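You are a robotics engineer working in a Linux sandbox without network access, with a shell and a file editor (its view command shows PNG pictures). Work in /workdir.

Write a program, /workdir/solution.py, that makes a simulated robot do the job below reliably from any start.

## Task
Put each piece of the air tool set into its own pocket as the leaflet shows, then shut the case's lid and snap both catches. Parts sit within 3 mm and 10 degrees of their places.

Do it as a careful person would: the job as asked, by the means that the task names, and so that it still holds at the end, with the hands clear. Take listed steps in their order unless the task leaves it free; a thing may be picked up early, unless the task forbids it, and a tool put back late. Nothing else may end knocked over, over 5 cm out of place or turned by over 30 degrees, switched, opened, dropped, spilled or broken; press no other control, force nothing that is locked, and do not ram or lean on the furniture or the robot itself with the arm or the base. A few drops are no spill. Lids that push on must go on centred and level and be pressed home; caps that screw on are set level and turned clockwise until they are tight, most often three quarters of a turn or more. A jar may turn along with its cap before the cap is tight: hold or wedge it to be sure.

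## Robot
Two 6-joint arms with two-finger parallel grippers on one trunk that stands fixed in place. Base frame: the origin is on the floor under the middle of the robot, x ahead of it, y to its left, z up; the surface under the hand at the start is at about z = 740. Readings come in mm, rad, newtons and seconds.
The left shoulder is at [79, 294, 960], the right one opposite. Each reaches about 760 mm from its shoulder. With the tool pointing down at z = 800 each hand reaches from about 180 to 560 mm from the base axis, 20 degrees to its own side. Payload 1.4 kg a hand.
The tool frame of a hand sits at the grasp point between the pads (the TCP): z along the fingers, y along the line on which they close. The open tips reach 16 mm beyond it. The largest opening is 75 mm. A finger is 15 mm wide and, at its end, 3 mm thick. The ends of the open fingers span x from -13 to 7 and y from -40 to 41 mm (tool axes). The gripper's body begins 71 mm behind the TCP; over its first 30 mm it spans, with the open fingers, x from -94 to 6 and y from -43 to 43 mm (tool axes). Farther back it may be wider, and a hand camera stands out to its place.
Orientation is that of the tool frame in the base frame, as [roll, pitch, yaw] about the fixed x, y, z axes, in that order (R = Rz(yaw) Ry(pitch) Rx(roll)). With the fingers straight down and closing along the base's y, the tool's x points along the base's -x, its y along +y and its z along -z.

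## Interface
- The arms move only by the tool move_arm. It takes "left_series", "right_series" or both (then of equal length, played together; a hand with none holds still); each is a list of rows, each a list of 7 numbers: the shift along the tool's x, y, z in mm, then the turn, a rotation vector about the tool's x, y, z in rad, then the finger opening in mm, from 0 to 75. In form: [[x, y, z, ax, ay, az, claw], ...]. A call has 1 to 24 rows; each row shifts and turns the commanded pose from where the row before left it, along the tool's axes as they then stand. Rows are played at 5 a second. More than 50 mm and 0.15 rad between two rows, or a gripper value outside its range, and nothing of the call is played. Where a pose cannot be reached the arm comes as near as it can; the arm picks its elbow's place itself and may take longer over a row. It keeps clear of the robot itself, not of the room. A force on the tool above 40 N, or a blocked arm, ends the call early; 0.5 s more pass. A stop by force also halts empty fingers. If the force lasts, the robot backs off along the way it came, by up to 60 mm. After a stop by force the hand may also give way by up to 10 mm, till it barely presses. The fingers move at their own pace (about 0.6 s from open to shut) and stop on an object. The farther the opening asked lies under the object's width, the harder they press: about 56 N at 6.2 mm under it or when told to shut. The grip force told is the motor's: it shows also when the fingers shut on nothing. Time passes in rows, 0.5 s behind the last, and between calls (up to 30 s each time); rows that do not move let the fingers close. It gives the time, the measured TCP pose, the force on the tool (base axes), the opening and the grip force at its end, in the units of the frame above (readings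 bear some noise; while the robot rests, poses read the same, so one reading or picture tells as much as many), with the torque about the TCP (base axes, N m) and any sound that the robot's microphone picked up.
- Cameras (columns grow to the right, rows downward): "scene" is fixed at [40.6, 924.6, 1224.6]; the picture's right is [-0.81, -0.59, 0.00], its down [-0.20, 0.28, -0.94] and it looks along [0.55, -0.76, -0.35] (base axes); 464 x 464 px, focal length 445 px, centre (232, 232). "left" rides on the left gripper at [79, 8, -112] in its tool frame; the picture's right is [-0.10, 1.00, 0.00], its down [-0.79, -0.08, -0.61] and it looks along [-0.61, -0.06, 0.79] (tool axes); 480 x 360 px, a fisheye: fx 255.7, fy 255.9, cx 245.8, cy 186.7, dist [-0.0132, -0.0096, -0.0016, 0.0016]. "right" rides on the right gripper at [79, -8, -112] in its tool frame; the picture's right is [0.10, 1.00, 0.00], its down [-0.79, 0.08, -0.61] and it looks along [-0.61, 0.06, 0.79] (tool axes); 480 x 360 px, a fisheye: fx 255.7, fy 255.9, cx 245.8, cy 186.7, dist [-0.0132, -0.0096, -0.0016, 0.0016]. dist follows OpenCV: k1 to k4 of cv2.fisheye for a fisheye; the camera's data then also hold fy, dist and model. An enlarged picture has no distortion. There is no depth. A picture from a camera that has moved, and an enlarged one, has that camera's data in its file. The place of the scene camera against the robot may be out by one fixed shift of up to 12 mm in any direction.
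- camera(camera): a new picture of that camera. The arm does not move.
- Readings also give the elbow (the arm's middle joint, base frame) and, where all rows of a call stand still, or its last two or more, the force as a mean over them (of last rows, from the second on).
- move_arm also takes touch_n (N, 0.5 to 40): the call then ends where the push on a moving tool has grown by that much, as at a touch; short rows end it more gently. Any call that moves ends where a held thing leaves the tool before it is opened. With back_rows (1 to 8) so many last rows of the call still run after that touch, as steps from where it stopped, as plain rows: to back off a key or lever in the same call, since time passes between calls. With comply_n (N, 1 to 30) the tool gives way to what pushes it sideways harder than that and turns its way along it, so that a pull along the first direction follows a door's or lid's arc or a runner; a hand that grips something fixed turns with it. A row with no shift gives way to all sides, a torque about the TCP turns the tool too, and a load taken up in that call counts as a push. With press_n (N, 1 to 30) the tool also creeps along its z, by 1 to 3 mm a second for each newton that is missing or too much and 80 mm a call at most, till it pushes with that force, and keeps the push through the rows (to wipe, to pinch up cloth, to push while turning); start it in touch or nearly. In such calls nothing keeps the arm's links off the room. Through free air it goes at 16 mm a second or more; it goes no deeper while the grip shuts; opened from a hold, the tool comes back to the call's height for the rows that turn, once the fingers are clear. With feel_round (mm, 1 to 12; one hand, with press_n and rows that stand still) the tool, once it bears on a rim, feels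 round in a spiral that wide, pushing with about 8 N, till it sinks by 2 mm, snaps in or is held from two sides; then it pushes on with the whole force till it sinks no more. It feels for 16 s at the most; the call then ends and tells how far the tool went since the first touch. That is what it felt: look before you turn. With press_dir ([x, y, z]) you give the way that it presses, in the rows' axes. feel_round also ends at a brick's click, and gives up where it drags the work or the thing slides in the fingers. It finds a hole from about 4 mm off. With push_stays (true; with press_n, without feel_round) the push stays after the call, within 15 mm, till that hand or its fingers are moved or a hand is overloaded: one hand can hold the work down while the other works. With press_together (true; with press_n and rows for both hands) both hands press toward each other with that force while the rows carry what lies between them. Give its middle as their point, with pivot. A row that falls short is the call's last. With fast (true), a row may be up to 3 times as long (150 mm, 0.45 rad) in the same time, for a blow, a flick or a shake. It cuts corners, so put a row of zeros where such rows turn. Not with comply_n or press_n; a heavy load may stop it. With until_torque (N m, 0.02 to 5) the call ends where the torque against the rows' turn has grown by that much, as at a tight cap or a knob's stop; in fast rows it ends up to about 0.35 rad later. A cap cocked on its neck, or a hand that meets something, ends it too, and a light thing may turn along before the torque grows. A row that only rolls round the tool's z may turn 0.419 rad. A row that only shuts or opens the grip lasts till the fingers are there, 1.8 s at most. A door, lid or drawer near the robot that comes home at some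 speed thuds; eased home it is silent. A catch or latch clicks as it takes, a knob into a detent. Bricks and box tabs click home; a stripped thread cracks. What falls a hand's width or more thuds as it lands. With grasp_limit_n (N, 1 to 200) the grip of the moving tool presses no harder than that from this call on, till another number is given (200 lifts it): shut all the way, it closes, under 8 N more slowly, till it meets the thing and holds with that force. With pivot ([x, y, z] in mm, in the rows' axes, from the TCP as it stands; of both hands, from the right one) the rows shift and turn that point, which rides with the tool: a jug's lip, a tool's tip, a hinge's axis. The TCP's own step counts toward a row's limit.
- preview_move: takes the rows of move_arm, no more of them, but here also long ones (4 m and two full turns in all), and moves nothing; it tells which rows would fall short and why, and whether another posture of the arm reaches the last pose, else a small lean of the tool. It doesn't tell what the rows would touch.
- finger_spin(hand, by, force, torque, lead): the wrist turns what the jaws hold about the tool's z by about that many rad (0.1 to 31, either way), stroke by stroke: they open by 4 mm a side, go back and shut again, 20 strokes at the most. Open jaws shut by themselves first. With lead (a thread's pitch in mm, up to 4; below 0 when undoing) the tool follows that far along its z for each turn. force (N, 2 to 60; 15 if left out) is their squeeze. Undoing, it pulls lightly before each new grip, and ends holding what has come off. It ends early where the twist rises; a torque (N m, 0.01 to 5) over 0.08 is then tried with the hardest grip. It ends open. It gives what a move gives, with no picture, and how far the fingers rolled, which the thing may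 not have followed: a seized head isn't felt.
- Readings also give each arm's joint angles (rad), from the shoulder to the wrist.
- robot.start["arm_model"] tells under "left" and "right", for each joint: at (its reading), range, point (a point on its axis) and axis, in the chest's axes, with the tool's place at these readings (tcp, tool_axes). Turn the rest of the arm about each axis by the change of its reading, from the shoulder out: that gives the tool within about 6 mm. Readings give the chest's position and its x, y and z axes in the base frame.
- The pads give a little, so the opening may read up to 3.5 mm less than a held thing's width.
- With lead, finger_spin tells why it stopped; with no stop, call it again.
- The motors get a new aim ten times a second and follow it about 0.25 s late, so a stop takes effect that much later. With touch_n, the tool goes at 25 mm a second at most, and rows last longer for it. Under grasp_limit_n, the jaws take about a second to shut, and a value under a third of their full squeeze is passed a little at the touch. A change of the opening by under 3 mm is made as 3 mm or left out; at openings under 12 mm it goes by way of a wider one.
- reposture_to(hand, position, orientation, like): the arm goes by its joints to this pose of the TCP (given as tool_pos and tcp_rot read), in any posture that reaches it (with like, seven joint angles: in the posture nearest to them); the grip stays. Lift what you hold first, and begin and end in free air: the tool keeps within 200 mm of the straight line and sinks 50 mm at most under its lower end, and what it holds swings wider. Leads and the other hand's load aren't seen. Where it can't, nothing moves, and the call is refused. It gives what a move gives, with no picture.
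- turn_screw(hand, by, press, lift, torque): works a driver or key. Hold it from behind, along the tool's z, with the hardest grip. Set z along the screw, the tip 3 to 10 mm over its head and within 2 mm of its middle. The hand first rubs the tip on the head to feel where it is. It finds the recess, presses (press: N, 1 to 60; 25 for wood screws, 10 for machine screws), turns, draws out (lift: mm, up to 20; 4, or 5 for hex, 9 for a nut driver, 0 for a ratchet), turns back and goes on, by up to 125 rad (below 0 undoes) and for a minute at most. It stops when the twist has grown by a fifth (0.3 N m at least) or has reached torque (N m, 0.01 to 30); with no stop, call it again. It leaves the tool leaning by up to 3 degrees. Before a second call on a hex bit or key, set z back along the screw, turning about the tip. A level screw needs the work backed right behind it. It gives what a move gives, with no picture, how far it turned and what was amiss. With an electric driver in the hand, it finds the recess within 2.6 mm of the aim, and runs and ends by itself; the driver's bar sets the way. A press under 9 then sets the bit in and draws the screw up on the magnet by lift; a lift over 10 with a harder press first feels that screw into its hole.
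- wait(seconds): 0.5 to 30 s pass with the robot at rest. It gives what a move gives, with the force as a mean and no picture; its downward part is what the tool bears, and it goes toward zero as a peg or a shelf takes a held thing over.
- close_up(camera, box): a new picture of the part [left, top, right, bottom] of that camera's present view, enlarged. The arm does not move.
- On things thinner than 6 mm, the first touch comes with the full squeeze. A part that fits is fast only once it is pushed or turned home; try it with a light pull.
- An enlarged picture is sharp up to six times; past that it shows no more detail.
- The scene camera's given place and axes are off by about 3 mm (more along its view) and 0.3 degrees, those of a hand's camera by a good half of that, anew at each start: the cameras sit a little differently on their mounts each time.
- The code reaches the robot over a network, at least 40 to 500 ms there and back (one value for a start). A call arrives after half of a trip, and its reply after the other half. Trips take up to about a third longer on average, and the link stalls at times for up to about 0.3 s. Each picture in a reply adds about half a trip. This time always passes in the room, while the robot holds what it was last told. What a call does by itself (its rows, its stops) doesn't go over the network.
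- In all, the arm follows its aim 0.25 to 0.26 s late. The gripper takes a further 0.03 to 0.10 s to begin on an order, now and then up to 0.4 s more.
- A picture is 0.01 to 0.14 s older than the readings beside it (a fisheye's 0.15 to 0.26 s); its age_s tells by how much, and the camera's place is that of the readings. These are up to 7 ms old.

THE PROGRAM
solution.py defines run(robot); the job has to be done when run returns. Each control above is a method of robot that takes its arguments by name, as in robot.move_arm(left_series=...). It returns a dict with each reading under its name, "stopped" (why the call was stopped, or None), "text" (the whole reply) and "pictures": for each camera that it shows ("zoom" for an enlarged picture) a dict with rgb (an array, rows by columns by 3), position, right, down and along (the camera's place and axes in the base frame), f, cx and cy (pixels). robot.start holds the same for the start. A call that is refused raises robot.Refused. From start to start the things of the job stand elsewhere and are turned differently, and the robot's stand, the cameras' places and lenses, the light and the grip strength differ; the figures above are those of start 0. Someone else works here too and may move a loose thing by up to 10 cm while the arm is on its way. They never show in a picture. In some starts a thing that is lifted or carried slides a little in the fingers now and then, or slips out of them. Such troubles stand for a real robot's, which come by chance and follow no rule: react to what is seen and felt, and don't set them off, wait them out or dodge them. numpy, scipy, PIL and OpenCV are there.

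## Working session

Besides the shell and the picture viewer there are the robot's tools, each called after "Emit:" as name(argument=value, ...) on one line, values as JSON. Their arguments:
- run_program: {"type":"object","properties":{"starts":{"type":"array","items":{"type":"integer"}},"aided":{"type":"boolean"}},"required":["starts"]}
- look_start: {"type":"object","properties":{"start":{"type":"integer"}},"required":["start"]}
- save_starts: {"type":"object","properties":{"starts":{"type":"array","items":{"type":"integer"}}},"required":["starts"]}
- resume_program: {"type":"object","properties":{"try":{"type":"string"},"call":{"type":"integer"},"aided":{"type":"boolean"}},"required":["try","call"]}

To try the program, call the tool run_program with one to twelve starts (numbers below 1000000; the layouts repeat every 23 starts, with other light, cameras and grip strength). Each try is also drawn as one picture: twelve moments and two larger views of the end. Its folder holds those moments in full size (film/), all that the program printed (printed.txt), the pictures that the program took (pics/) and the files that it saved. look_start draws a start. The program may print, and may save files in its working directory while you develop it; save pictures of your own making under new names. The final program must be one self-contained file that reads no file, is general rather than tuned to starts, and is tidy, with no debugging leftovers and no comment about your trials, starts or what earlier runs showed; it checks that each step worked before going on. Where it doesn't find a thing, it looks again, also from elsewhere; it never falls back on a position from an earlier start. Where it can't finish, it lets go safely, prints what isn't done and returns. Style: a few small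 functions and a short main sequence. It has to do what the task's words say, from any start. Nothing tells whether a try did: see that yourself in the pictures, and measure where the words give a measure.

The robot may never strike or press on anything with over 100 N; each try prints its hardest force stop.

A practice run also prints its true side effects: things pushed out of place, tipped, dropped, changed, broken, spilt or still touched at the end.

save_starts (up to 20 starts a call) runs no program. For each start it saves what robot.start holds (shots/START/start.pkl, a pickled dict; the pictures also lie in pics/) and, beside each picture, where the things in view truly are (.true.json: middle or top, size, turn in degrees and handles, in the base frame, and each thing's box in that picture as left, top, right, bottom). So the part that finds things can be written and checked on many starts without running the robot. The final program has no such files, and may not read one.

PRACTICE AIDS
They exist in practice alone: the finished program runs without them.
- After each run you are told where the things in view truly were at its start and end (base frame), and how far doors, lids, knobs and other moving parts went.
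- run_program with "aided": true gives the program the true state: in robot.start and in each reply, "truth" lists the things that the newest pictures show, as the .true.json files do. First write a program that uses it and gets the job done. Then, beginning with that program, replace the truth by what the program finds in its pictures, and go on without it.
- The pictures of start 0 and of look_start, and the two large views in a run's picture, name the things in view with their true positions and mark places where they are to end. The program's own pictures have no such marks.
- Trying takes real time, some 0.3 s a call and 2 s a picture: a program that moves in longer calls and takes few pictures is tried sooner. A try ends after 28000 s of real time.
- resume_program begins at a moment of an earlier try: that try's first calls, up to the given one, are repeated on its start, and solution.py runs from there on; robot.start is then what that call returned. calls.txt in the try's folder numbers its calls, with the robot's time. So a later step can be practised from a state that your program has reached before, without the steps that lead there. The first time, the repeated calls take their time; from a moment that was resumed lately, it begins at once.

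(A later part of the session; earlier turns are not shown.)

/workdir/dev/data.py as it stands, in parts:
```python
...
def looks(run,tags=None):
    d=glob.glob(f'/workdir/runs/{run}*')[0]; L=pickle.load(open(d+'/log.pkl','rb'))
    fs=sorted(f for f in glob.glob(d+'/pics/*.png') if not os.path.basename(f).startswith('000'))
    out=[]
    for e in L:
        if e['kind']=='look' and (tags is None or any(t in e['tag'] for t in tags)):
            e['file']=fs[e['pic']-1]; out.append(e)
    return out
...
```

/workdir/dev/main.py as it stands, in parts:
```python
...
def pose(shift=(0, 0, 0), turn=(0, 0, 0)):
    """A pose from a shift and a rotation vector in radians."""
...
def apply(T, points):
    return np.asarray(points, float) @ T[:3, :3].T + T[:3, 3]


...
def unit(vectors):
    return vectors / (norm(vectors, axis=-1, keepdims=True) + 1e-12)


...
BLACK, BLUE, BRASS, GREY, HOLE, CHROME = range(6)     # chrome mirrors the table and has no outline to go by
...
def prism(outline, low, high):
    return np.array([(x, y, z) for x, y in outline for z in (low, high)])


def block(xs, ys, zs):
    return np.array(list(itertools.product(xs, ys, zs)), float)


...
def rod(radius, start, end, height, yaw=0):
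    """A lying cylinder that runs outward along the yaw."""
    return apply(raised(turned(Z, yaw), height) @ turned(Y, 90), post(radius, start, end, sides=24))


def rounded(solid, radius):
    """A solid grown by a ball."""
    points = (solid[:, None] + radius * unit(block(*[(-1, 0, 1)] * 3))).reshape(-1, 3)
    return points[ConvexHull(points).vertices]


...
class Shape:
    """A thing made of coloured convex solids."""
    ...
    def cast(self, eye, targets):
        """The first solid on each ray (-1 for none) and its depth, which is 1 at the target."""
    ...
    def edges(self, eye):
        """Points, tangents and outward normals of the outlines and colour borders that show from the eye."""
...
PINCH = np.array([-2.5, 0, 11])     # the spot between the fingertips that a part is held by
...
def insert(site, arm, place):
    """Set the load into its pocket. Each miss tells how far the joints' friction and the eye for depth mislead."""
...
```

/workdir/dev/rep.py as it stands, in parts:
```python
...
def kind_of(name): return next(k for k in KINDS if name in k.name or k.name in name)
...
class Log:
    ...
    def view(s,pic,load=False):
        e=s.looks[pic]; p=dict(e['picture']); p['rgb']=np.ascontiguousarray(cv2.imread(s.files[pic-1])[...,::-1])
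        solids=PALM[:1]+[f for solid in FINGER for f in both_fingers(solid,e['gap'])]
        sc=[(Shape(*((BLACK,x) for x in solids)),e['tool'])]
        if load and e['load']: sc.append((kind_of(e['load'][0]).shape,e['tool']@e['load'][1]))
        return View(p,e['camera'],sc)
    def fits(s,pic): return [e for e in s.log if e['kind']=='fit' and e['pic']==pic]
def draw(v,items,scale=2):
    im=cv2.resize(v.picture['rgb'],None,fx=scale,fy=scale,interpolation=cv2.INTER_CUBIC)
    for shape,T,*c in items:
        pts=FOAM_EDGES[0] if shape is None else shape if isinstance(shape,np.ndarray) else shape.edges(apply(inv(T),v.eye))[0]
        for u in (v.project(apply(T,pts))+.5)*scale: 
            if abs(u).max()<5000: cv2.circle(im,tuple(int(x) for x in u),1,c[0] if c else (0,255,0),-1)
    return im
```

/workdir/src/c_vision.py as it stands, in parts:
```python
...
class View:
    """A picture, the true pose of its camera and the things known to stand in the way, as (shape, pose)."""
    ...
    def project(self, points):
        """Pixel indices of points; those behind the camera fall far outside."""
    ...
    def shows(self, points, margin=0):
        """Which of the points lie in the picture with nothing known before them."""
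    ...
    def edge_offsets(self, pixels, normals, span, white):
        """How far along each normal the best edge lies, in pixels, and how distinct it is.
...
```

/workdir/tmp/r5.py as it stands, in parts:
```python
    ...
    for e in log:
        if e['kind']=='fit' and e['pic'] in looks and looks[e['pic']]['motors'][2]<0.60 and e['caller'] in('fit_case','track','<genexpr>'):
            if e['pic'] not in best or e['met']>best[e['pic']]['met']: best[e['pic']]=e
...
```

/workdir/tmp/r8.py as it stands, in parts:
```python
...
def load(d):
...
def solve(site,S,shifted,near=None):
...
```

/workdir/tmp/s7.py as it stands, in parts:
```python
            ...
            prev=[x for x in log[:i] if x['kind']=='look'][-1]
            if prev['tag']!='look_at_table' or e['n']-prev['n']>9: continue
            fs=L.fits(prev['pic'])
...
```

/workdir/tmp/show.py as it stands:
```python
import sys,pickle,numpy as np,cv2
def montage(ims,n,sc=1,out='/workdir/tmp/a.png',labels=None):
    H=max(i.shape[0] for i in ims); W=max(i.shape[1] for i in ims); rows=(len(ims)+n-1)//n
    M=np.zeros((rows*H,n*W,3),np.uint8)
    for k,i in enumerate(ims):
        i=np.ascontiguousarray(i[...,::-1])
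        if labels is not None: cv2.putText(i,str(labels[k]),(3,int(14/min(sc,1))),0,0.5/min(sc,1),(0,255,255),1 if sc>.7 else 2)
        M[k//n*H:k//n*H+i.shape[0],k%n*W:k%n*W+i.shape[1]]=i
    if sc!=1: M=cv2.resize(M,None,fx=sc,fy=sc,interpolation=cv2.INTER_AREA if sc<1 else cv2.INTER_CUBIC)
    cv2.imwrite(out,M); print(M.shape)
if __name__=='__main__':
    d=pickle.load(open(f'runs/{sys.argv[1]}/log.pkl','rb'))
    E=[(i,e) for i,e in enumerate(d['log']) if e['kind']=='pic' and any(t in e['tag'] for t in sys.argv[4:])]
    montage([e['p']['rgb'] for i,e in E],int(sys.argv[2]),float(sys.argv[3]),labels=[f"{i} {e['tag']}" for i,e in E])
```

```bash
cd /workdir; cat tmp/s9.py; cat tmp/s10.py; cat dev/rep.py; cat dev/shapefit.py | head -80; ls runs | tail -30; cat dev/t_full.py dev/t_slip.py
```

```text
"""collect insert hover pictures with the true place of the load"""
import sys; sys.path.insert(0,'/workdir/dev')
from rep import *
import glob,collections
rows=[]
for d in sorted(glob.glob('/workdir/runs/05[135]_*')):
    try: L=Log(d.split('/')[-1])
    except Exception as e: continue
    case=None; fresh=None; tries=0
    for e in L.log:
        if e['kind']!='look': continue
        c=[t for t in e['truth'] or [] if 'air tool case' in t['name']]
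        if e['tag']=='see_load':
            fs=L.fits(e['pic']); cs=[f for f in fs if f['name']=='case']
            if fs and fs[0]['caller']=='regrip_fits': fresh=e['pic']; tries=0
            if not cs or not c or cs[-1]['met']<0.6: continue
            k=kind_of(e['load'][0]); nxt=[x for x in L.log if x['kind']=='look' and x['n']>e['n']]
            if not nxt or not nxt[0]['load']: continue
            grip=nxt[0]['load'][1]; C=cs[-1]['T']; mid=apply(inv(C)@e['tool']@grip,k.shape.middle)
            TC=pose((*c[0]['centre'][:2],764))@turned(Z,c[0]['yaw']+90)
            tr=[t for t in e['truth'] if k.name.split()[-1] in t['name'] and norm(apply(inv(TC),t['centre'])-mid)<15]
            if not tr: continue
            tm=apply(inv(TC),tr[0]['centre']); ray=unit(mid-apply(inv(C),e['camera'][:3,3]))
            rows.append(dict(run=d.split('/')[-1],pic=e['pic'],fresh=fresh,tries=tries,kind=k.name,mid=mid,true=tm,ray=ray,C=C,grip=grip,yaw=tr[0]['yaw']-c[0]['yaw'],tilt=tr[0]['tilt'])); tries+=1
pickle.dump(rows,open('tmp/s9.pkl','wb'))
for k in KINDS:
    R=[r for r in rows if r['kind']==k.name and r['tries']==0]
    if not R: continue
    err=np.array([r['true']-r['mid'] for r in R]); off=np.median(err,0); al=np.array([(e-off)@r['ray'] for e,r in zip(err,R)])
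    print(f'{k.name:20}',len(R),'off',off,'sd',err.std(0),'along sd',al.std().round(2),np.sort(al)[[0,1,-2,-1]])
import sys; sys.path.insert(0,'/workdir/dev')
from rep import *
rows=[r for r in pickle.load(open('tmp/s9.pkl','rb')) if r['kind']=='blow gun' and r['tries']==0]
k=kind_of('gun'); ims=[]
for r in rows:
    al=(r['true']-r['mid']-(2.6,-.2,0.2))@r['ray']; print(r['run'],r['fresh'],round(al,1),round(np.degrees(np.arcsin(-r['ray'][2]))),end=' | ')
for r in rows[3::7][:6]:
    L=Log(r['run']); v=L.view(r['fresh']); e=L.looks[r['fresh']]; T=e['tool']@r['grip']
    im=draw(v,[(k.shape,T)],2); ims.append(cv2.resize(im[:800,80:880],(660,660)))
montage(ims,3)
"""replay helpers: L=Log('018'); v=L.view(pic)"""
import sys,glob,pickle,os; sys.path[:0]=['/workdir/dev','/workdir/tmp']
from main import *; import main
from show import montage
np.set_printoptions(precision=1,suppress=True,linewidth=200)
def kind_of(name): return next(k for k in KINDS if name in k.name or k.name in name)
def tw(T): t=twist(T); return np.r_[t[:3],np.degrees(t[3:])]
class Log:
    def __init__(s,run):
        s.dir=sorted(glob.glob(f'/workdir/runs/{run}*'),key=len)[0]; s.log=pickle.load(open(s.dir+'/log.pkl','rb'))
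        s.files=sorted((f for f in glob.glob(s.dir+'/pics/*.png') if not os.path.basename(f).startswith('000')),key=lambda f:int(os.path.basename(f).split('_')[0]))
        n=int(open(s.dir+'/notes.txt').read().split()[-1]); s.files=s.files[len(s.files)-n:]
        s.looks={e['pic']:e for e in s.log if e['kind']=='look'}
    def view(s,pic,load=False):
        e=s.looks[pic]; p=dict(e['picture']); p['rgb']=np.ascontiguousarray(cv2.imread(s.files[pic-1])[...,::-1])
        solids=PALM[:1]+[f for solid in FINGER for f in both_fingers(solid,e['gap'])]
        sc=[(Shape(*((BLACK,x) for x in solids)),e['tool'])]
        if load and e['load']: sc.append((kind_of(e['load'][0]).shape,e['tool']@e['load'][1]))
        return View(p,e['camera'],sc)
    def fits(s,pic): return [e for e in s.log if e['kind']=='fit' and e['pic']==pic]
def draw(v,items,scale=2):
    im=cv2.resize(v.picture['rgb'],None,fx=scale,fy=scale,interpolation=cv2.INTER_CUBIC)
    for shape,T,*c in items:
        pts=FOAM_EDGES[0] if shape is None else shape if isinstance(shape,np.ndarray) else shape.edges(apply(inv(T),v.eye))[0]
        for u in (v.project(apply(T,pts))+.5)*scale: 
            if abs(u).max()<5000: cv2.circle(im,tuple(int(x) for x in u),1,c[0] if c else (0,255,0),-1)
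    return im
from data import *
BALL=unit(np.array([d for d in itertools.product((-1,0,1),repeat=3) if any(d)],float))
def rounded(s,r):
    p=(s[:,None]+r*BALL).reshape(-1,3); return p[ConvexHull(p).vertices]
def conn(p,yaws):
    out=[(BLACK,rounded(block((-p['c'],p['c']),(-p['c'],p['c']),(8.25-p['c'],8.25+p['c'])),p['cr']))]
    for y in yaws: out+=[(BLACK,rod(p['r'],p['s'],p['l'],8.25,y)),(BLUE,rod(5.8,p['l'],p['a'],8.25,y)),(BLUE,rod(p['rc'],p['a'],24,8.25,y)),(BLACK,rod(p['b'],24,24.05,8.25,y))]
    return out
CP=dict(c=6,cr=2,r=8.25,s=5,l=20.3,a=21.3,rc=7.75,b=4)
hexa=lambda r,a,b,t=None: post(r,a,b,t,6)
M={
'tee':(CP,lambda p:conn(p,(90,-90,180)),(-8,0)),'elbow':(CP,lambda p:conn(p,(-90,180)),(-8,-8)),'straight':(CP,lambda p:conn(p,(90,-90)),(0,0)),
'chuck':(dict(r1=9,a=38.5,rt=6,r2=9,b=36),lambda p:[(BRASS,rod(p['r1'],p['a'],54.5,9,90)),(GREY,rod(p['rt'],-p['b'],p['a'],9,90)),(BLACK,rod(p['r2'],p['b'],54.5,9,-90))],(0,0)),
'gun':(dict(w=8.7,rr=2,y1=38.5,hx=-60,h0=41.5,h1=57.5,h2=21.5,h3=40.5,tx=-50,t0=16,t1=20.5,t2=4,t3=11,tz=7,c=6.5,cl=10,r=4,b=5.2,b0=51,b1=59,b2=63,b3=3),
  lambda p:[(BLUE,rounded(block((-p['w'],p['w']),(p['rr'],p['y1']),(p['rr'],22-p['rr'])),p['rr'])),
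  (BLUE,rounded(prism([(p['hx'],p['h0']),(p['hx'],p['h1']),(0,p['h2']+3),(0,p['h3'])],p['rr'],22-p['rr']),p['rr'])),
  (BLACK,prism([(p['tx'],p['t0']),(p['tx']+1,p['t1']),(-10.5,p['t2']),(-10.5,p['t3'])],11-p['tz'],11+p['tz'])),
  (GREY,rod(p['c'],0,p['cl'],11,-90)),(GREY,rod(p['r'],p['cl'],p['b0'],11,-90)),(GREY,np.vstack([rod(p['b'],p['b0'],p['b1'],11,-90),rod(p['b3'],p['b1'],p['b2'],11,-90)]))],(-25,-3)),
'gauge':(dict(r=25,h=22.5,t=23.6,f=21.8,s=5.75,l=35.5,r2=5,e=46,z=12),lambda p:[(BLACK,np.vstack([post(p['r'],1,p['h']),post(p['t'],0,24)])),(GREY,post(p['f'],24,24.05)),
  (BRASS,block((-p['l'],-24.5),(-p['s'],p['s']),(p['z']-p['s'],p['z']+p['s']))),(BRASS,rod(p['r2'],p['l'],p['e'],p['z'],180))],(-10.5,0)),
'tape':(dict(t=1.5,w=22.5,h=12.7,H=18),lambda p:[(BRASS,post(24,0,p['t'])),(GREY,post(p['w'],p['t'],p['H']-p['t'])),(BRASS,post(24,p['H']-p['t'],p['H'])),(-1,post(p['h'],p['H'],p['H']+.05))],(0,0)),
'coupler':(dict(r=11.5,a=18,s=12.6,b=42,t=10.5,h=6),lambda p:[(BRASS,post(p['r'],0,p['a'])),(GREY,np.vstack([post(p['s'],p['a'],p['b']),post(p['t'],43,44)])),(BLACK,post(p['h'],44,44.05))],(0,0)),
'reducer':(dict(r=11.9,a=15,t=6.7,h=4,c=1),lambda p:[(BRASS,np.vstack([hexa(p['r'],p['c'],p['a']),hexa(p['r']-1.2,0,p['a']+1.2)])),(BRASS,post(p['t'],p['a'],30)),(BLACK,post(p['h'],30,30.05))],(0,0)),
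'nipple':(dict(r=7.2,a=11,x=9.5,b=20.5,s=6,c=26.5,t=4,g=5.5,z=33.5,h=2.4),lambda p:[(GREY,post(p['r'],0,p['a'])),(GREY,hexa(p['x'],p['a'],p['b'])),(GREY,post(p['s'],p['b'],p['c'])),(GREY,post(p['t'],p['c'],41)),(GREY,np.vstack([post(p['g'],p['z']-.7,p['z']+.7),post(p['t'],p['z']-2.5,p['z']+2.5)])),(BLACK,post(p['h'],41,41.05))],(0,0)),
}
RUNS=('013_start12','013_start16','013_start19')
def init(v,S,T):
    best=None
    for dx,dy in itertools.product((-9,-4.5,0,4.5,9),repeat=2):
        T1,m=fit(v,S,pose((dx,dy,0))@T,(5,5,1,.3,.3,3),(4,2.5,1.2))
        if best is None or m>best[0]: best=(m,T1)
    return best[1]
def solve(names):
    p=dict(M[names[0]][0]); keys=list(p); D=[]
    for name in names:
        for run in RUNS:
            for e in looks(run,[name]):
                t=truth_of(e,e['tag']); v=view(e); T=pose((*t['centre'][:2],740))@turned(Z,t['yaw']+90)@pose((-M[name][2][0],-M[name][2][1],0))
                D.append([name,v,init(v,Shape(*M[name][1](p)),T),0])
    x0=np.array([p[k] for k in keys],float)
    for it in range(3):
        obs=[]
        for d in D:
            name,v,T,_=d; S=Shape(*M[name][1](p)); T,m=fit(v,S,T,(3,3,1.5,.3,.3,3),(1.5,1,.7)); d[2:]=T,m
            eye=apply(inv(T),v.eye); P,Tn,N=S.edges(eye); ok=v.shows(apply(T,P+N),4); P,Tn,N=P[ok],Tn[ok],N[ok]; own=S.cast(eye,P-.25*N)[0]
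            px,a,b=(v.project(apply(T,P+w*.1)) for w in(0,Tn,N)); n=unit(a-px)[:,::-1]*(1,-1); n*=np.sign((n*(b-px)).sum(1))[:,None]; sc=np.median(norm(b-px,axis=1))*10
            off,w=v.edge_offsets(px,n,(1.5,1,.8)[it]*sc,False); k=w>.6; obs.append((px[k]+n[k]*off[k,None],own[k],sc))
        def res(x):
            q=dict(zip(keys,x)); out=[(x[:len(keys)]-x0)*.3]; SS={n:M[n][1](q) for n in names}
            for i,((name,v,T,m),(pts,own,sc)) in enumerate(zip(D,obs)):
                s=x[len(keys)+4*i:][:4]; T=T@pose(s[:3],Z*s[3]/30); out.append([(T[2,3]-740)*.4])
                for k in np.unique(own):
                    h=cv2.convexHull(v.project(apply(T,SS[name][k][1])).astype(np.float32))
                    out.append(np.array([cv2.pointPolygonTest(h,tuple(u),True) for u in pts[own==k]])/sc*(m>.45))
            return np.concatenate(out)
        x=np.r_[[p[k] for k in keys],np.zeros(4*len(D))]
        for _ in range(3):
            r=res(x); J=np.array([(res(x+.03*a)-r)/.03 for a in np.eye(len(x))]).T; w=1/(1+(r/.25)**2); x=x-np.linalg.solve(J.T*w@J+.02*np.eye(len(x)),J.T*w@r)
        p=dict(zip(keys,x))
        for i,d in enumerate(D): s=x[len(keys)+4*i:][:4]; d[2]=d[2]@pose(s[:3],Z*s[3]/30)
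    print(names,{k:round(float(v),2) for k,v in p.items()},'med',np.median(abs(r)).round(2)); print('   met/z',[(round(float(d[3]),2),round(float(d[2][2,3]-740),1)) for d in D])
    return [draw(v,Shape(*M[n][1](p)),T) for n,v,T,m in D]
if __name__=='__main__':
    ims=[]
    for names in (['tee','elbow','straight'],['chuck'],['gun'],['gauge'],['tape'],['coupler'],['reducer'],['nipple']):
        I=solve(names); ims+=I[::max(1,len(I)//3)][:3]
    montage(ims,6,.5)
051_start64
051_start65
051_start66
051_start67
052_start52
053_start70
053_start71
053_start72
053_start74
053_start75
053_start76
053_start84
053_start85
053_start86
053_start87
053_start88
053_start90
054_start0
055_start27
055_start29
055_start31
055_start36
055_start38
055_start42
055_start43
055_start44
055_start62
055_start63
055_start70
055_start87
from hook import *
run=wrap(main.run)
"""whole job, with the jaws opened in mid-path now and then"""
from hook import *
from main import *
import main
_travel=main.travel; S={'n':0}
def travel(site,arm,T,park_other=True):
    if 'rng' not in S and site.home is not None: S['rng']=np.random.default_rng(int(abs(site.case[:2,3]).sum()*100))
    if arm.load and S['n']<5 and arm.load.kind.name not in S and not site.holder and S['rng'].uniform()<(0.25 if 'conn' in arm.load.kind.name else 0.55):
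        S['n']+=1; S[arm.load.kind.name]=1; rng=S['rng']
        park(site,site.other(arm)); path=[arm.q]+route(site,arm,arm.inverse(T),25)
        fine=np.vstack([np.linspace(a,b,max(2,int(stride(a,b)/12)),endpoint=False) for a,b in zip(path,path[1:])]+path[-1:])
        k=int(len(fine)*rng.uniform(.2,1)); arm.follow(list(fine[1:k+1])); part,arm.load=arm.load,None
        arm.opening=min(arm.gap+14,75); arm.follow(list(fine[k:k+6])); part.pose=arm.tool@arm.grip
        say('FORCED DROP',part.kind.name,part.middle)
        raise Trouble(f'the {part.kind.name} was let go')
    return _travel(site,arm,T,park_other)
main.travel=travel
run=wrap(main.run)
```

```bash
cd /workdir; export OMP_NUM_THREADS=1 OPENBLAS_NUM_THREADS=1; cat > tmp/t1.py <<'E'
import sys; sys.path.insert(0,'/workdir/dev')
from rep import *
rows=[r for r in pickle.load(open('tmp/s9.pkl','rb')) if r['kind']=='blow gun' and r['tries']==0]
k=kind_of('gun'); D=[]
for r in rows:
    al=(r['true']-r['mid']-(2.6,-.2,0.2))@r['ray']
    L=Log(r['run']); v=L.view(r['fresh']); e=L.looks[r['fresh']]; T=e['tool']@r['grip']
    D.append(dict(run=r['run'],pic=r['fresh'],al=al,picture=v.picture,camera=v.camera,screens=v.screens,T=T,tool=e['tool'],gap=e['gap'],tilt=r['tilt']))
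    print(r['run'],r['fresh'],round(al,1),'gap',round(e['gap'],1),'eye in gun',apply(inv(T),v.eye),'pinch',apply(inv(r['grip']),PINCH))
pickle.dump(D,open('tmp/gun.pkl','wb'))
E
./py tmp/t1.py
```

```text
051_start46 74 0.1 gap 22.4 eye in gun [-155.4   82.    85.5] pinch [-31.   42.7  17.4]
051_start47 76 2.2 gap 22.4 eye in gun [-135.2   79.1  117.1] pinch [-29.8  41.9  19.4]
051_start50 79 2.5 gap 22.1 eye in gun [-136.6   74.2  114.3] pinch [-33.2  42.7  18.7]
051_start52 73 1.0 gap 22.3 eye in gun [-134.8   76.1  111.5] pinch [-27.4  41.5  17.8]
051_start52 106 9.1 gap 22.3 eye in gun [-137.    74.3  100.9] pinch [-24.9  40.   12.7]
051_start53 75 1.9 gap 22.3 eye in gun [-146.5   78.   106.7] pinch [-30.9  42.3  14.9]
051_start54 69 3.2 gap 22.4 eye in gun [-131.9   74.1  111.3] pinch [-27.1  40.7  17.8]
051_start59 111 2.9 gap 22.3 eye in gun [-149.3   78.7   83.5] pinch [-26.6  41.   17.6]
051_start61 68 3.0 gap 22.2 eye in gun [-135.8   76.1  118.3] pinch [-29.8  42.1  18.9]
051_start64 78 2.9 gap 22.4 eye in gun [-136.4   77.6  106.4] pinch [-28.3  41.7  15.9]
051_start65 70 0.5 gap 22.3 eye in gun [-163.1   81.8   65.3] pinch [-29.2  42.1  18.1]
051_start66 66 2.7 gap 22.3 eye in gun [-139.6   78.5  112.3] pinch [-30.1  42.5  16.7]
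051_start67 104 2.6 gap 22.4 eye in gun [-152.4   82.2   85. ] pinch [-28.2  42.2  15.6]
053_start70 76 3.0 gap 22.1 eye in gun [-139.2   79.2  114.8] pinch [-30.2  42.   17.9]
053_start71 72 2.4 gap 22.1 eye in gun [-138.1   74.3  113.6] pinch [-30.2  42.   15.6]
053_start72 72 2.2 gap 22.3 eye in gun [-134.1   77.8  113.3] pinch [-29.9  41.9  17.3]
053_start74 76 2.6 gap 22.2 eye in gun [-134.3   76.7  115.8] pinch [-30.4  42.3  16.7]
053_start75 74 1.9 gap 22.4 eye in gun [-136.5   77.4  113.9] pinch [-28.6  41.9  16.3]
053_start76 76 -0.0 gap 22.2 eye in gun [-135.3   77.8  117.1] pinch [-31.4  42.7  17.5]
053_start84 76 1.5 gap 22.0 eye in gun [-132.9   75.   118. ] pinch [-30.4  42.2  19.3]
053_start85 83 2.7 gap 22.3 eye in gun [-133.9   75.5  113.1] pinch [-28.8  41.9  15.4]
053_start86 72 3.4 gap 22.1 eye in gun [-139.4   73.5  111.6] pinch [-31.9  42.1  16.6]
053_start87 104 3.1 gap 22.5 eye in gun [-135.    73.9  104.8] pinch [-27.9  41.2  10.7]
053_start88 75 2.5 gap 22.2 eye in gun [-161.6   83.1   65.5] pinch [-28.3  41.5  16.9]
053_start90 86 2.4 gap 22.2 eye in gun [-152.1   81.8   85.5] pinch [-30.   42.2  15.8]
055_start27 80 3.2 gap 22.2 eye in gun [-136.4   78.2  116. ] pinch [-29.9  42.2  17.2]
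055_start29 73 1.5 gap 22.2 eye in gun [-135.5   78.6  119.4] pinch [-28.9  42.   16.7]
055_start31 69 4.7 gap 22.1 eye in gun [-153.2   83.4   86.2] pinch [-27.1  40.3  17.3]
055_start31 102 1.2 gap 22.2 eye in gun [-135.5   78.9  116.4] pinch [-29.   41.9  17.5]
055_start36 140 2.4 gap 22.1 eye in gun [-159.8   76.2   87.3] pinch [-31.3  41.6  17.2]
055_start38 68 2.0 gap 22.3 eye in gun [-132.9   75.4  116.1] pinch [-30.3  42.1  17.9]
055_start42 71 1.0 gap 22.3 eye in gun [-162.7   83.3   62.4] pinch [-29.   41.9  13.4]
055_start43 73 1.5 gap 22.3 eye in gun [-134.3   76.6  119.5] pinch [-29.7  42.1  18.9]
055_start44 87 1.5 gap 22.3 eye in gun [-157.6   86.1   81. ] pinch [-31.2  42.7  18. ]
055_start62 155 1.8 gap 22.3 eye in gun [-136.7   74.   116. ] pinch [-29.6  41.9  15.8]
055_start63 74 2.9 gap 22.3 eye in gun [-133.8   74.5  114.4] pinch [-30.1  41.5  16.9]
055_start70 75 2.3 gap 22.3 eye in gun [-138.5   77.5  113.2] pinch [-30.3  42.   14.7]
055_start87 80 4.6 gap 22.1 eye in gun [-133.9   71.1  115.8] pinch [-29.6  41.3  17. ]
```

```bash
cd /workdir; export OMP_NUM_THREADS=1 OPENBLAS_NUM_THREADS=1; cat > tmp/t2.py <<'E'
import sys; sys.path.insert(0,'/workdir/dev')
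from rep import *
D=pickle.load(open('tmp/gun.pkl','rb')); k=kind_of('gun'); ims=[]
for i in (1,20,10,37):
    d=D[i]; v=View(d['picture'],d['camera'],d['screens'])
    T=d['T']; T=pose(d['al']*unit(apply(T,k.shape.middle)-v.eye))@T
    im=draw(v,[(k.shape,T)],2); print(im.shape); ims.append(im[:800,100:860])
montage(ims,2)
E
./py tmp/t2.py
```

```text
(960, 960, 3)
(960, 960, 3)
(960, 960, 3)
(960, 960, 3)
(1600, 1520, 3)
```

View /workdir/tmp/a.png

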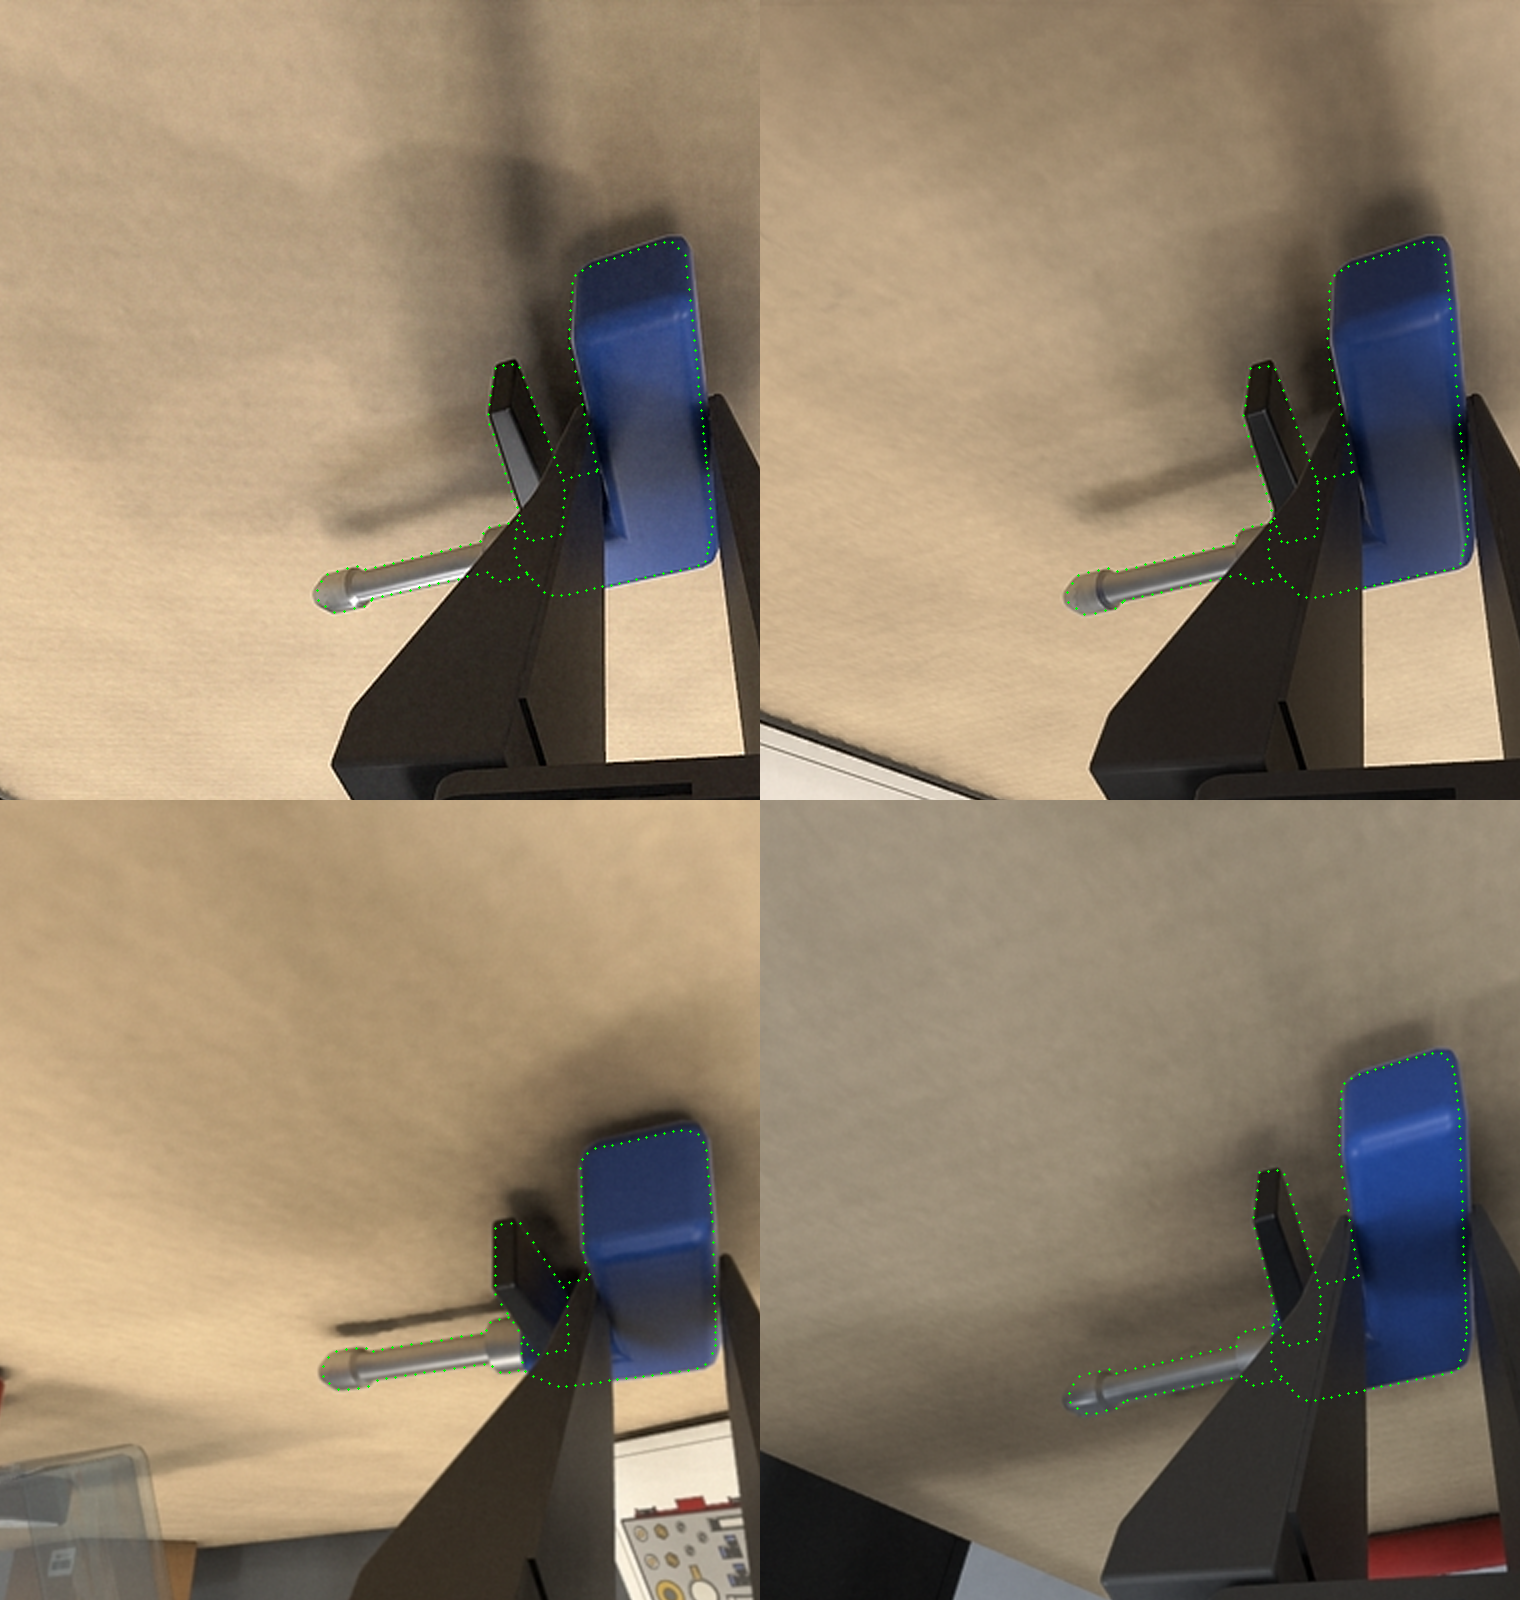

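```bash
cd /workdir; export OMP_NUM_THREADS=1 OPENBLAS_NUM_THREADS=1; cat > tmp/t3.py <<'E'
import sys; sys.path.insert(0,'/workdir/dev')
from rep import *
D=pickle.load(open('tmp/gun.pkl','rb')); k=kind_of('gun')
D=[d for d in D if d['al']<4]
p=dict(rr=2.5,w=10.4,y1=42.6,y0=0,hx=-62,hy=49.2,a=14.3,hw=10.7,ix=0,tx=-49.3,t0=17,t1=21.6,t2=5.1,t3=13.6,tz=6.9,c=6.8,cl=10.1,r=3.9,b=5.35,b0=50.3,b1=58.3,b2=61.8,b3=2.8,sk=0.0)
def model(p):
    rr=p['rr']; a=np.radians(p['a']); u=np.array([np.cos(a),-np.sin(a)]); n=np.array([np.sin(a),np.cos(a)]); e=np.array([p['hx'],p['hy']])+u*rr; hw=p['hw']-rr
    far=lambda s: s+u*(0-s[0])/u[0]
    A,B=e+n*hw+u*p['sk'],e-n*hw-u*p['sk']
    return [(BLUE,rounded(block((-p['w']+rr,p['w']-rr),(p['y0']+rr,p['y1']-rr),(rr,22-rr)),rr)),
      (BLUE,rounded(prism([A,B,far(A),far(B)],rr,22-rr),rr)),
      (BLACK,prism([(p['tx'],p['t0']),(p['tx']+1,p['t1']),(-10.5,p['t2']),(-10.5,p['t3'])],11-p['tz'],11+p['tz'])),
      (GREY,rod(p['c'],0,p['cl'],11,-90)),(GREY,rod(p['r'],p['cl'],p['b0'],11,-90)),(GREY,np.vstack([rod(p['b'],p['b0'],p['b1'],11,-90),rod(p['b3'],p['b1'],p['b2'],11,-90)]))]
V=[]
for d in D[::2]:
    v=View(d['picture'],d['camera'],d['screens']); ray=unit(apply(d['T'],k.shape.middle)-v.eye); T=pose(d['al']*ray)@d['T']
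    V.append([v,T,ray,apply(T,k.shape.middle)@ray,1.5])
# views of the gun on the table
import glob
for run in sorted({d['run'] for d in D})[::2]:
    L=Log(run)
    for pic,e in L.looks.items():
        fs=[f for f in L.fits(pic) if f['name']=='blow gun' and f['caller']=='<genexpr>' and f['met']>0.7]
        if fs and not e['load'] and e['tag']=='look_at_table':
            v=L.view(pic); T=max(fs,key=lambda f:f['met'])['T']; ray=unit(apply(T,k.shape.middle)-v.eye)
            V.append([v,T,ray,apply(T,k.shape.middle)@ray,0.3]); break
# and the seated gun
print(len(V),'views')
keys=list(p); x0=np.array([p[q] for q in keys],float); mid=k.shape.middle
for it in range(3):
    obs=[]; S=Shape(*model(p))
    for d in V:
        v,T=d[:2]; eye=apply(inv(T),v.eye); P,Tn,N=S.edges(eye); ok=v.shows(apply(T,P+N),4)&v.shows(apply(T,P-N),4); P,Tn,N=P[ok],Tn[ok],N[ok]; own=S.cast(eye,P-.25*N)[0]
        px,a,b=(v.project(apply(T,P+w*.1)) for w in(0,Tn,N)); n=unit(a-px)[:,::-1]*(1,-1); n*=np.sign((n*(b-px)).sum(1))[:,None]; sc=np.median(norm(b-px,axis=1))*10
        off,w=v.edge_offsets(px,n,max(1.5,(1.5,1,.8)[it]*sc),False); kk=w>.6; obs.append((px[kk]+n[kk]*off[kk,None],own[kk],sc))
    mv=lambda T,s: T@pose(mid)@pose(s[:3],s[3:]/60)@pose(-mid)
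    def one(SS,i,s):
        v,T,ray,dep,wt=V[i]; pts,own,sc=obs[i]; T=mv(T,s); out=[[(apply(T,mid)@ray-dep)*wt],s[3:5]*.3]
        for j in np.unique(own):
            h=cv2.convexHull(v.project(apply(T,SS[j][1])).astype(np.float32))
            out.append(np.array([cv2.pointPolygonTest(h,tuple(u),True) for u in pts[own==j]])/sc)
        return np.concatenate(out)
    x=np.array([p[q] for q in keys],float); ss=np.zeros((len(V),6)); nk=len(keys)
    for _ in range(3):
        SS=model(dict(zip(keys,x))); SSd=[model(dict(zip(keys,x+.03*a))) for a in np.eye(nk)]
        H=np.zeros((nk+6*len(V),)*2); g=np.zeros(len(H)); H[:nk,:nk]+=.3*np.eye(nk); g[:nk]+=.3*(x-x0); H+=.02*np.eye(len(H)); rs=[]
        for i in range(len(V)):
            r=one(SS,i,ss[i]); J=np.array([(one(q,i,ss[i])-r)/.03 for q in SSd]+[(one(SS,i,ss[i]+.03*a)-r)/.03 for a in np.eye(6)]).T
            w=1/(1+(r/.25)**2); w[:3]=1; idx=np.r_[:nk,nk+6*i:nk+6*i+6]; H[np.ix_(idx,idx)]+=J.T*w@J; g[idx]+=J.T*w@r; rs.append(r)
        st=np.linalg.solve(H,g); x-=st[:nk]; ss-=st[nk:].reshape(-1,6)
    p=dict(zip(keys,x))
    for i,d in enumerate(V): d[1]=mv(d[1],ss[i])
    print({q:round(float(v),2) for q,v in p.items()},'med',np.median(abs(np.concatenate(rs))).round(3)); print(np.array([r[0]/V[i][4] for i,r in enumerate(rs)]))
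S=Shape(*model(p)); print(S.low,S.high)
montage([draw(V[i][0],[(S,V[i][1])],2)[:800,100:860] for i in (1,5,-1,-3)],2)
E
time ./py tmp/t3.py
```

```text
36 views
{'rr': 3.46, 'w': 10.41, 'y1': 43.48, 'y0': 0.17, 'hx': -62.95, 'hy': 49.96, 'a': 14.36, 'hw': 10.75, 'ix': 0.0, 'tx': -49.67, 't0': 17.2, 't1': 21.06, 't2': 5.51, 't3': 13.63, 'tz': 6.86, 'c': 6.78, 'cl': 9.91, 'r': 3.83, 'b': 5.26, 'b0': 50.31, 'b1': 58.34, 'b2': 62.03, 'b3': 3.01, 'sk': -1.51} med 0.182
[-0.1  0.  -0.2 -0.  -0.2 -0.1  0.   0.  -0.1  0.1 -0.1 -0.   0.1  0.   0.1 -0.  -0.   0.  -0.5  0.2 -0.1  0.2  1.1  0.4  0.2 -0.1 -0.4  0.3  0.8 -0.5  0.3  0.9  0.5  1.3  0.5  0.3]
{'rr': 3.65, 'w': 10.46, 'y1': 43.68, 'y0': 0.2, 'hx': -63.05, 'hy': 50.0, 'a': 14.1, 'hw': 10.77, 'ix': 0.0, 'tx': -49.64, 't0': 17.1, 't1': 20.86, 't2': 5.5, 't3': 13.59, 'tz': 6.83, 'c': 6.79, 'cl': 9.88, 'r': 3.84, 'b': 5.25, 'b0': 50.53, 'b1': 58.35, 'b2': 62.16, 'b3': 3.01, 'sk': -1.9} med 0.147
[-0.  -0.  -0.1  0.  -0.3 -0.1 -0.  -0.  -0.1  0.1 -0.1 -0.1  0.  -0.1  0.1 -0.  -0.  -0.  -0.2  0.5  0.1  0.3  1.6  1.1  0.1  0.   0.3  1.   1.4 -0.1  0.6  1.1  1.2  1.7  0.7  0.4]
{'rr': 3.59, 'w': 10.44, 'y1': 43.77, 'y0': 0.24, 'hx': -62.97, 'hy': 49.96, 'a': 13.79, 'hw': 10.78, 'ix': 0.0, 'tx': -49.63, 't0': 17.09, 't1': 20.81, 't2': 5.48, 't3': 13.58, 'tz': 6.82, 'c': 6.79, 'cl': 9.89, 'r': 3.84, 'b': 5.26, 'b0': 50.68, 'b1': 58.49, 'b2': 62.29, 'b3': 3.01, 'sk': -1.92} med 0.14
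[-0.  -0.1 -0.1  0.1 -0.2 -0.1 -0.1 -0.  -0.1  0.  -0.1 -0.  -0.1 -0.1 -0.   0.   0.  -0.   0.   0.7  0.3  0.2  1.4  1.5  0.3 -0.1  0.6  1.1  1.6 -0.   0.8  1.4  1.5  1.7  0.4  0.7]
[-63.2 -62.3   0. ] [10.4 60.1 22. ]
(1600, 1520, 3)
real	0m33.728s
user	0m22.070s
sys	0m6.687s
```

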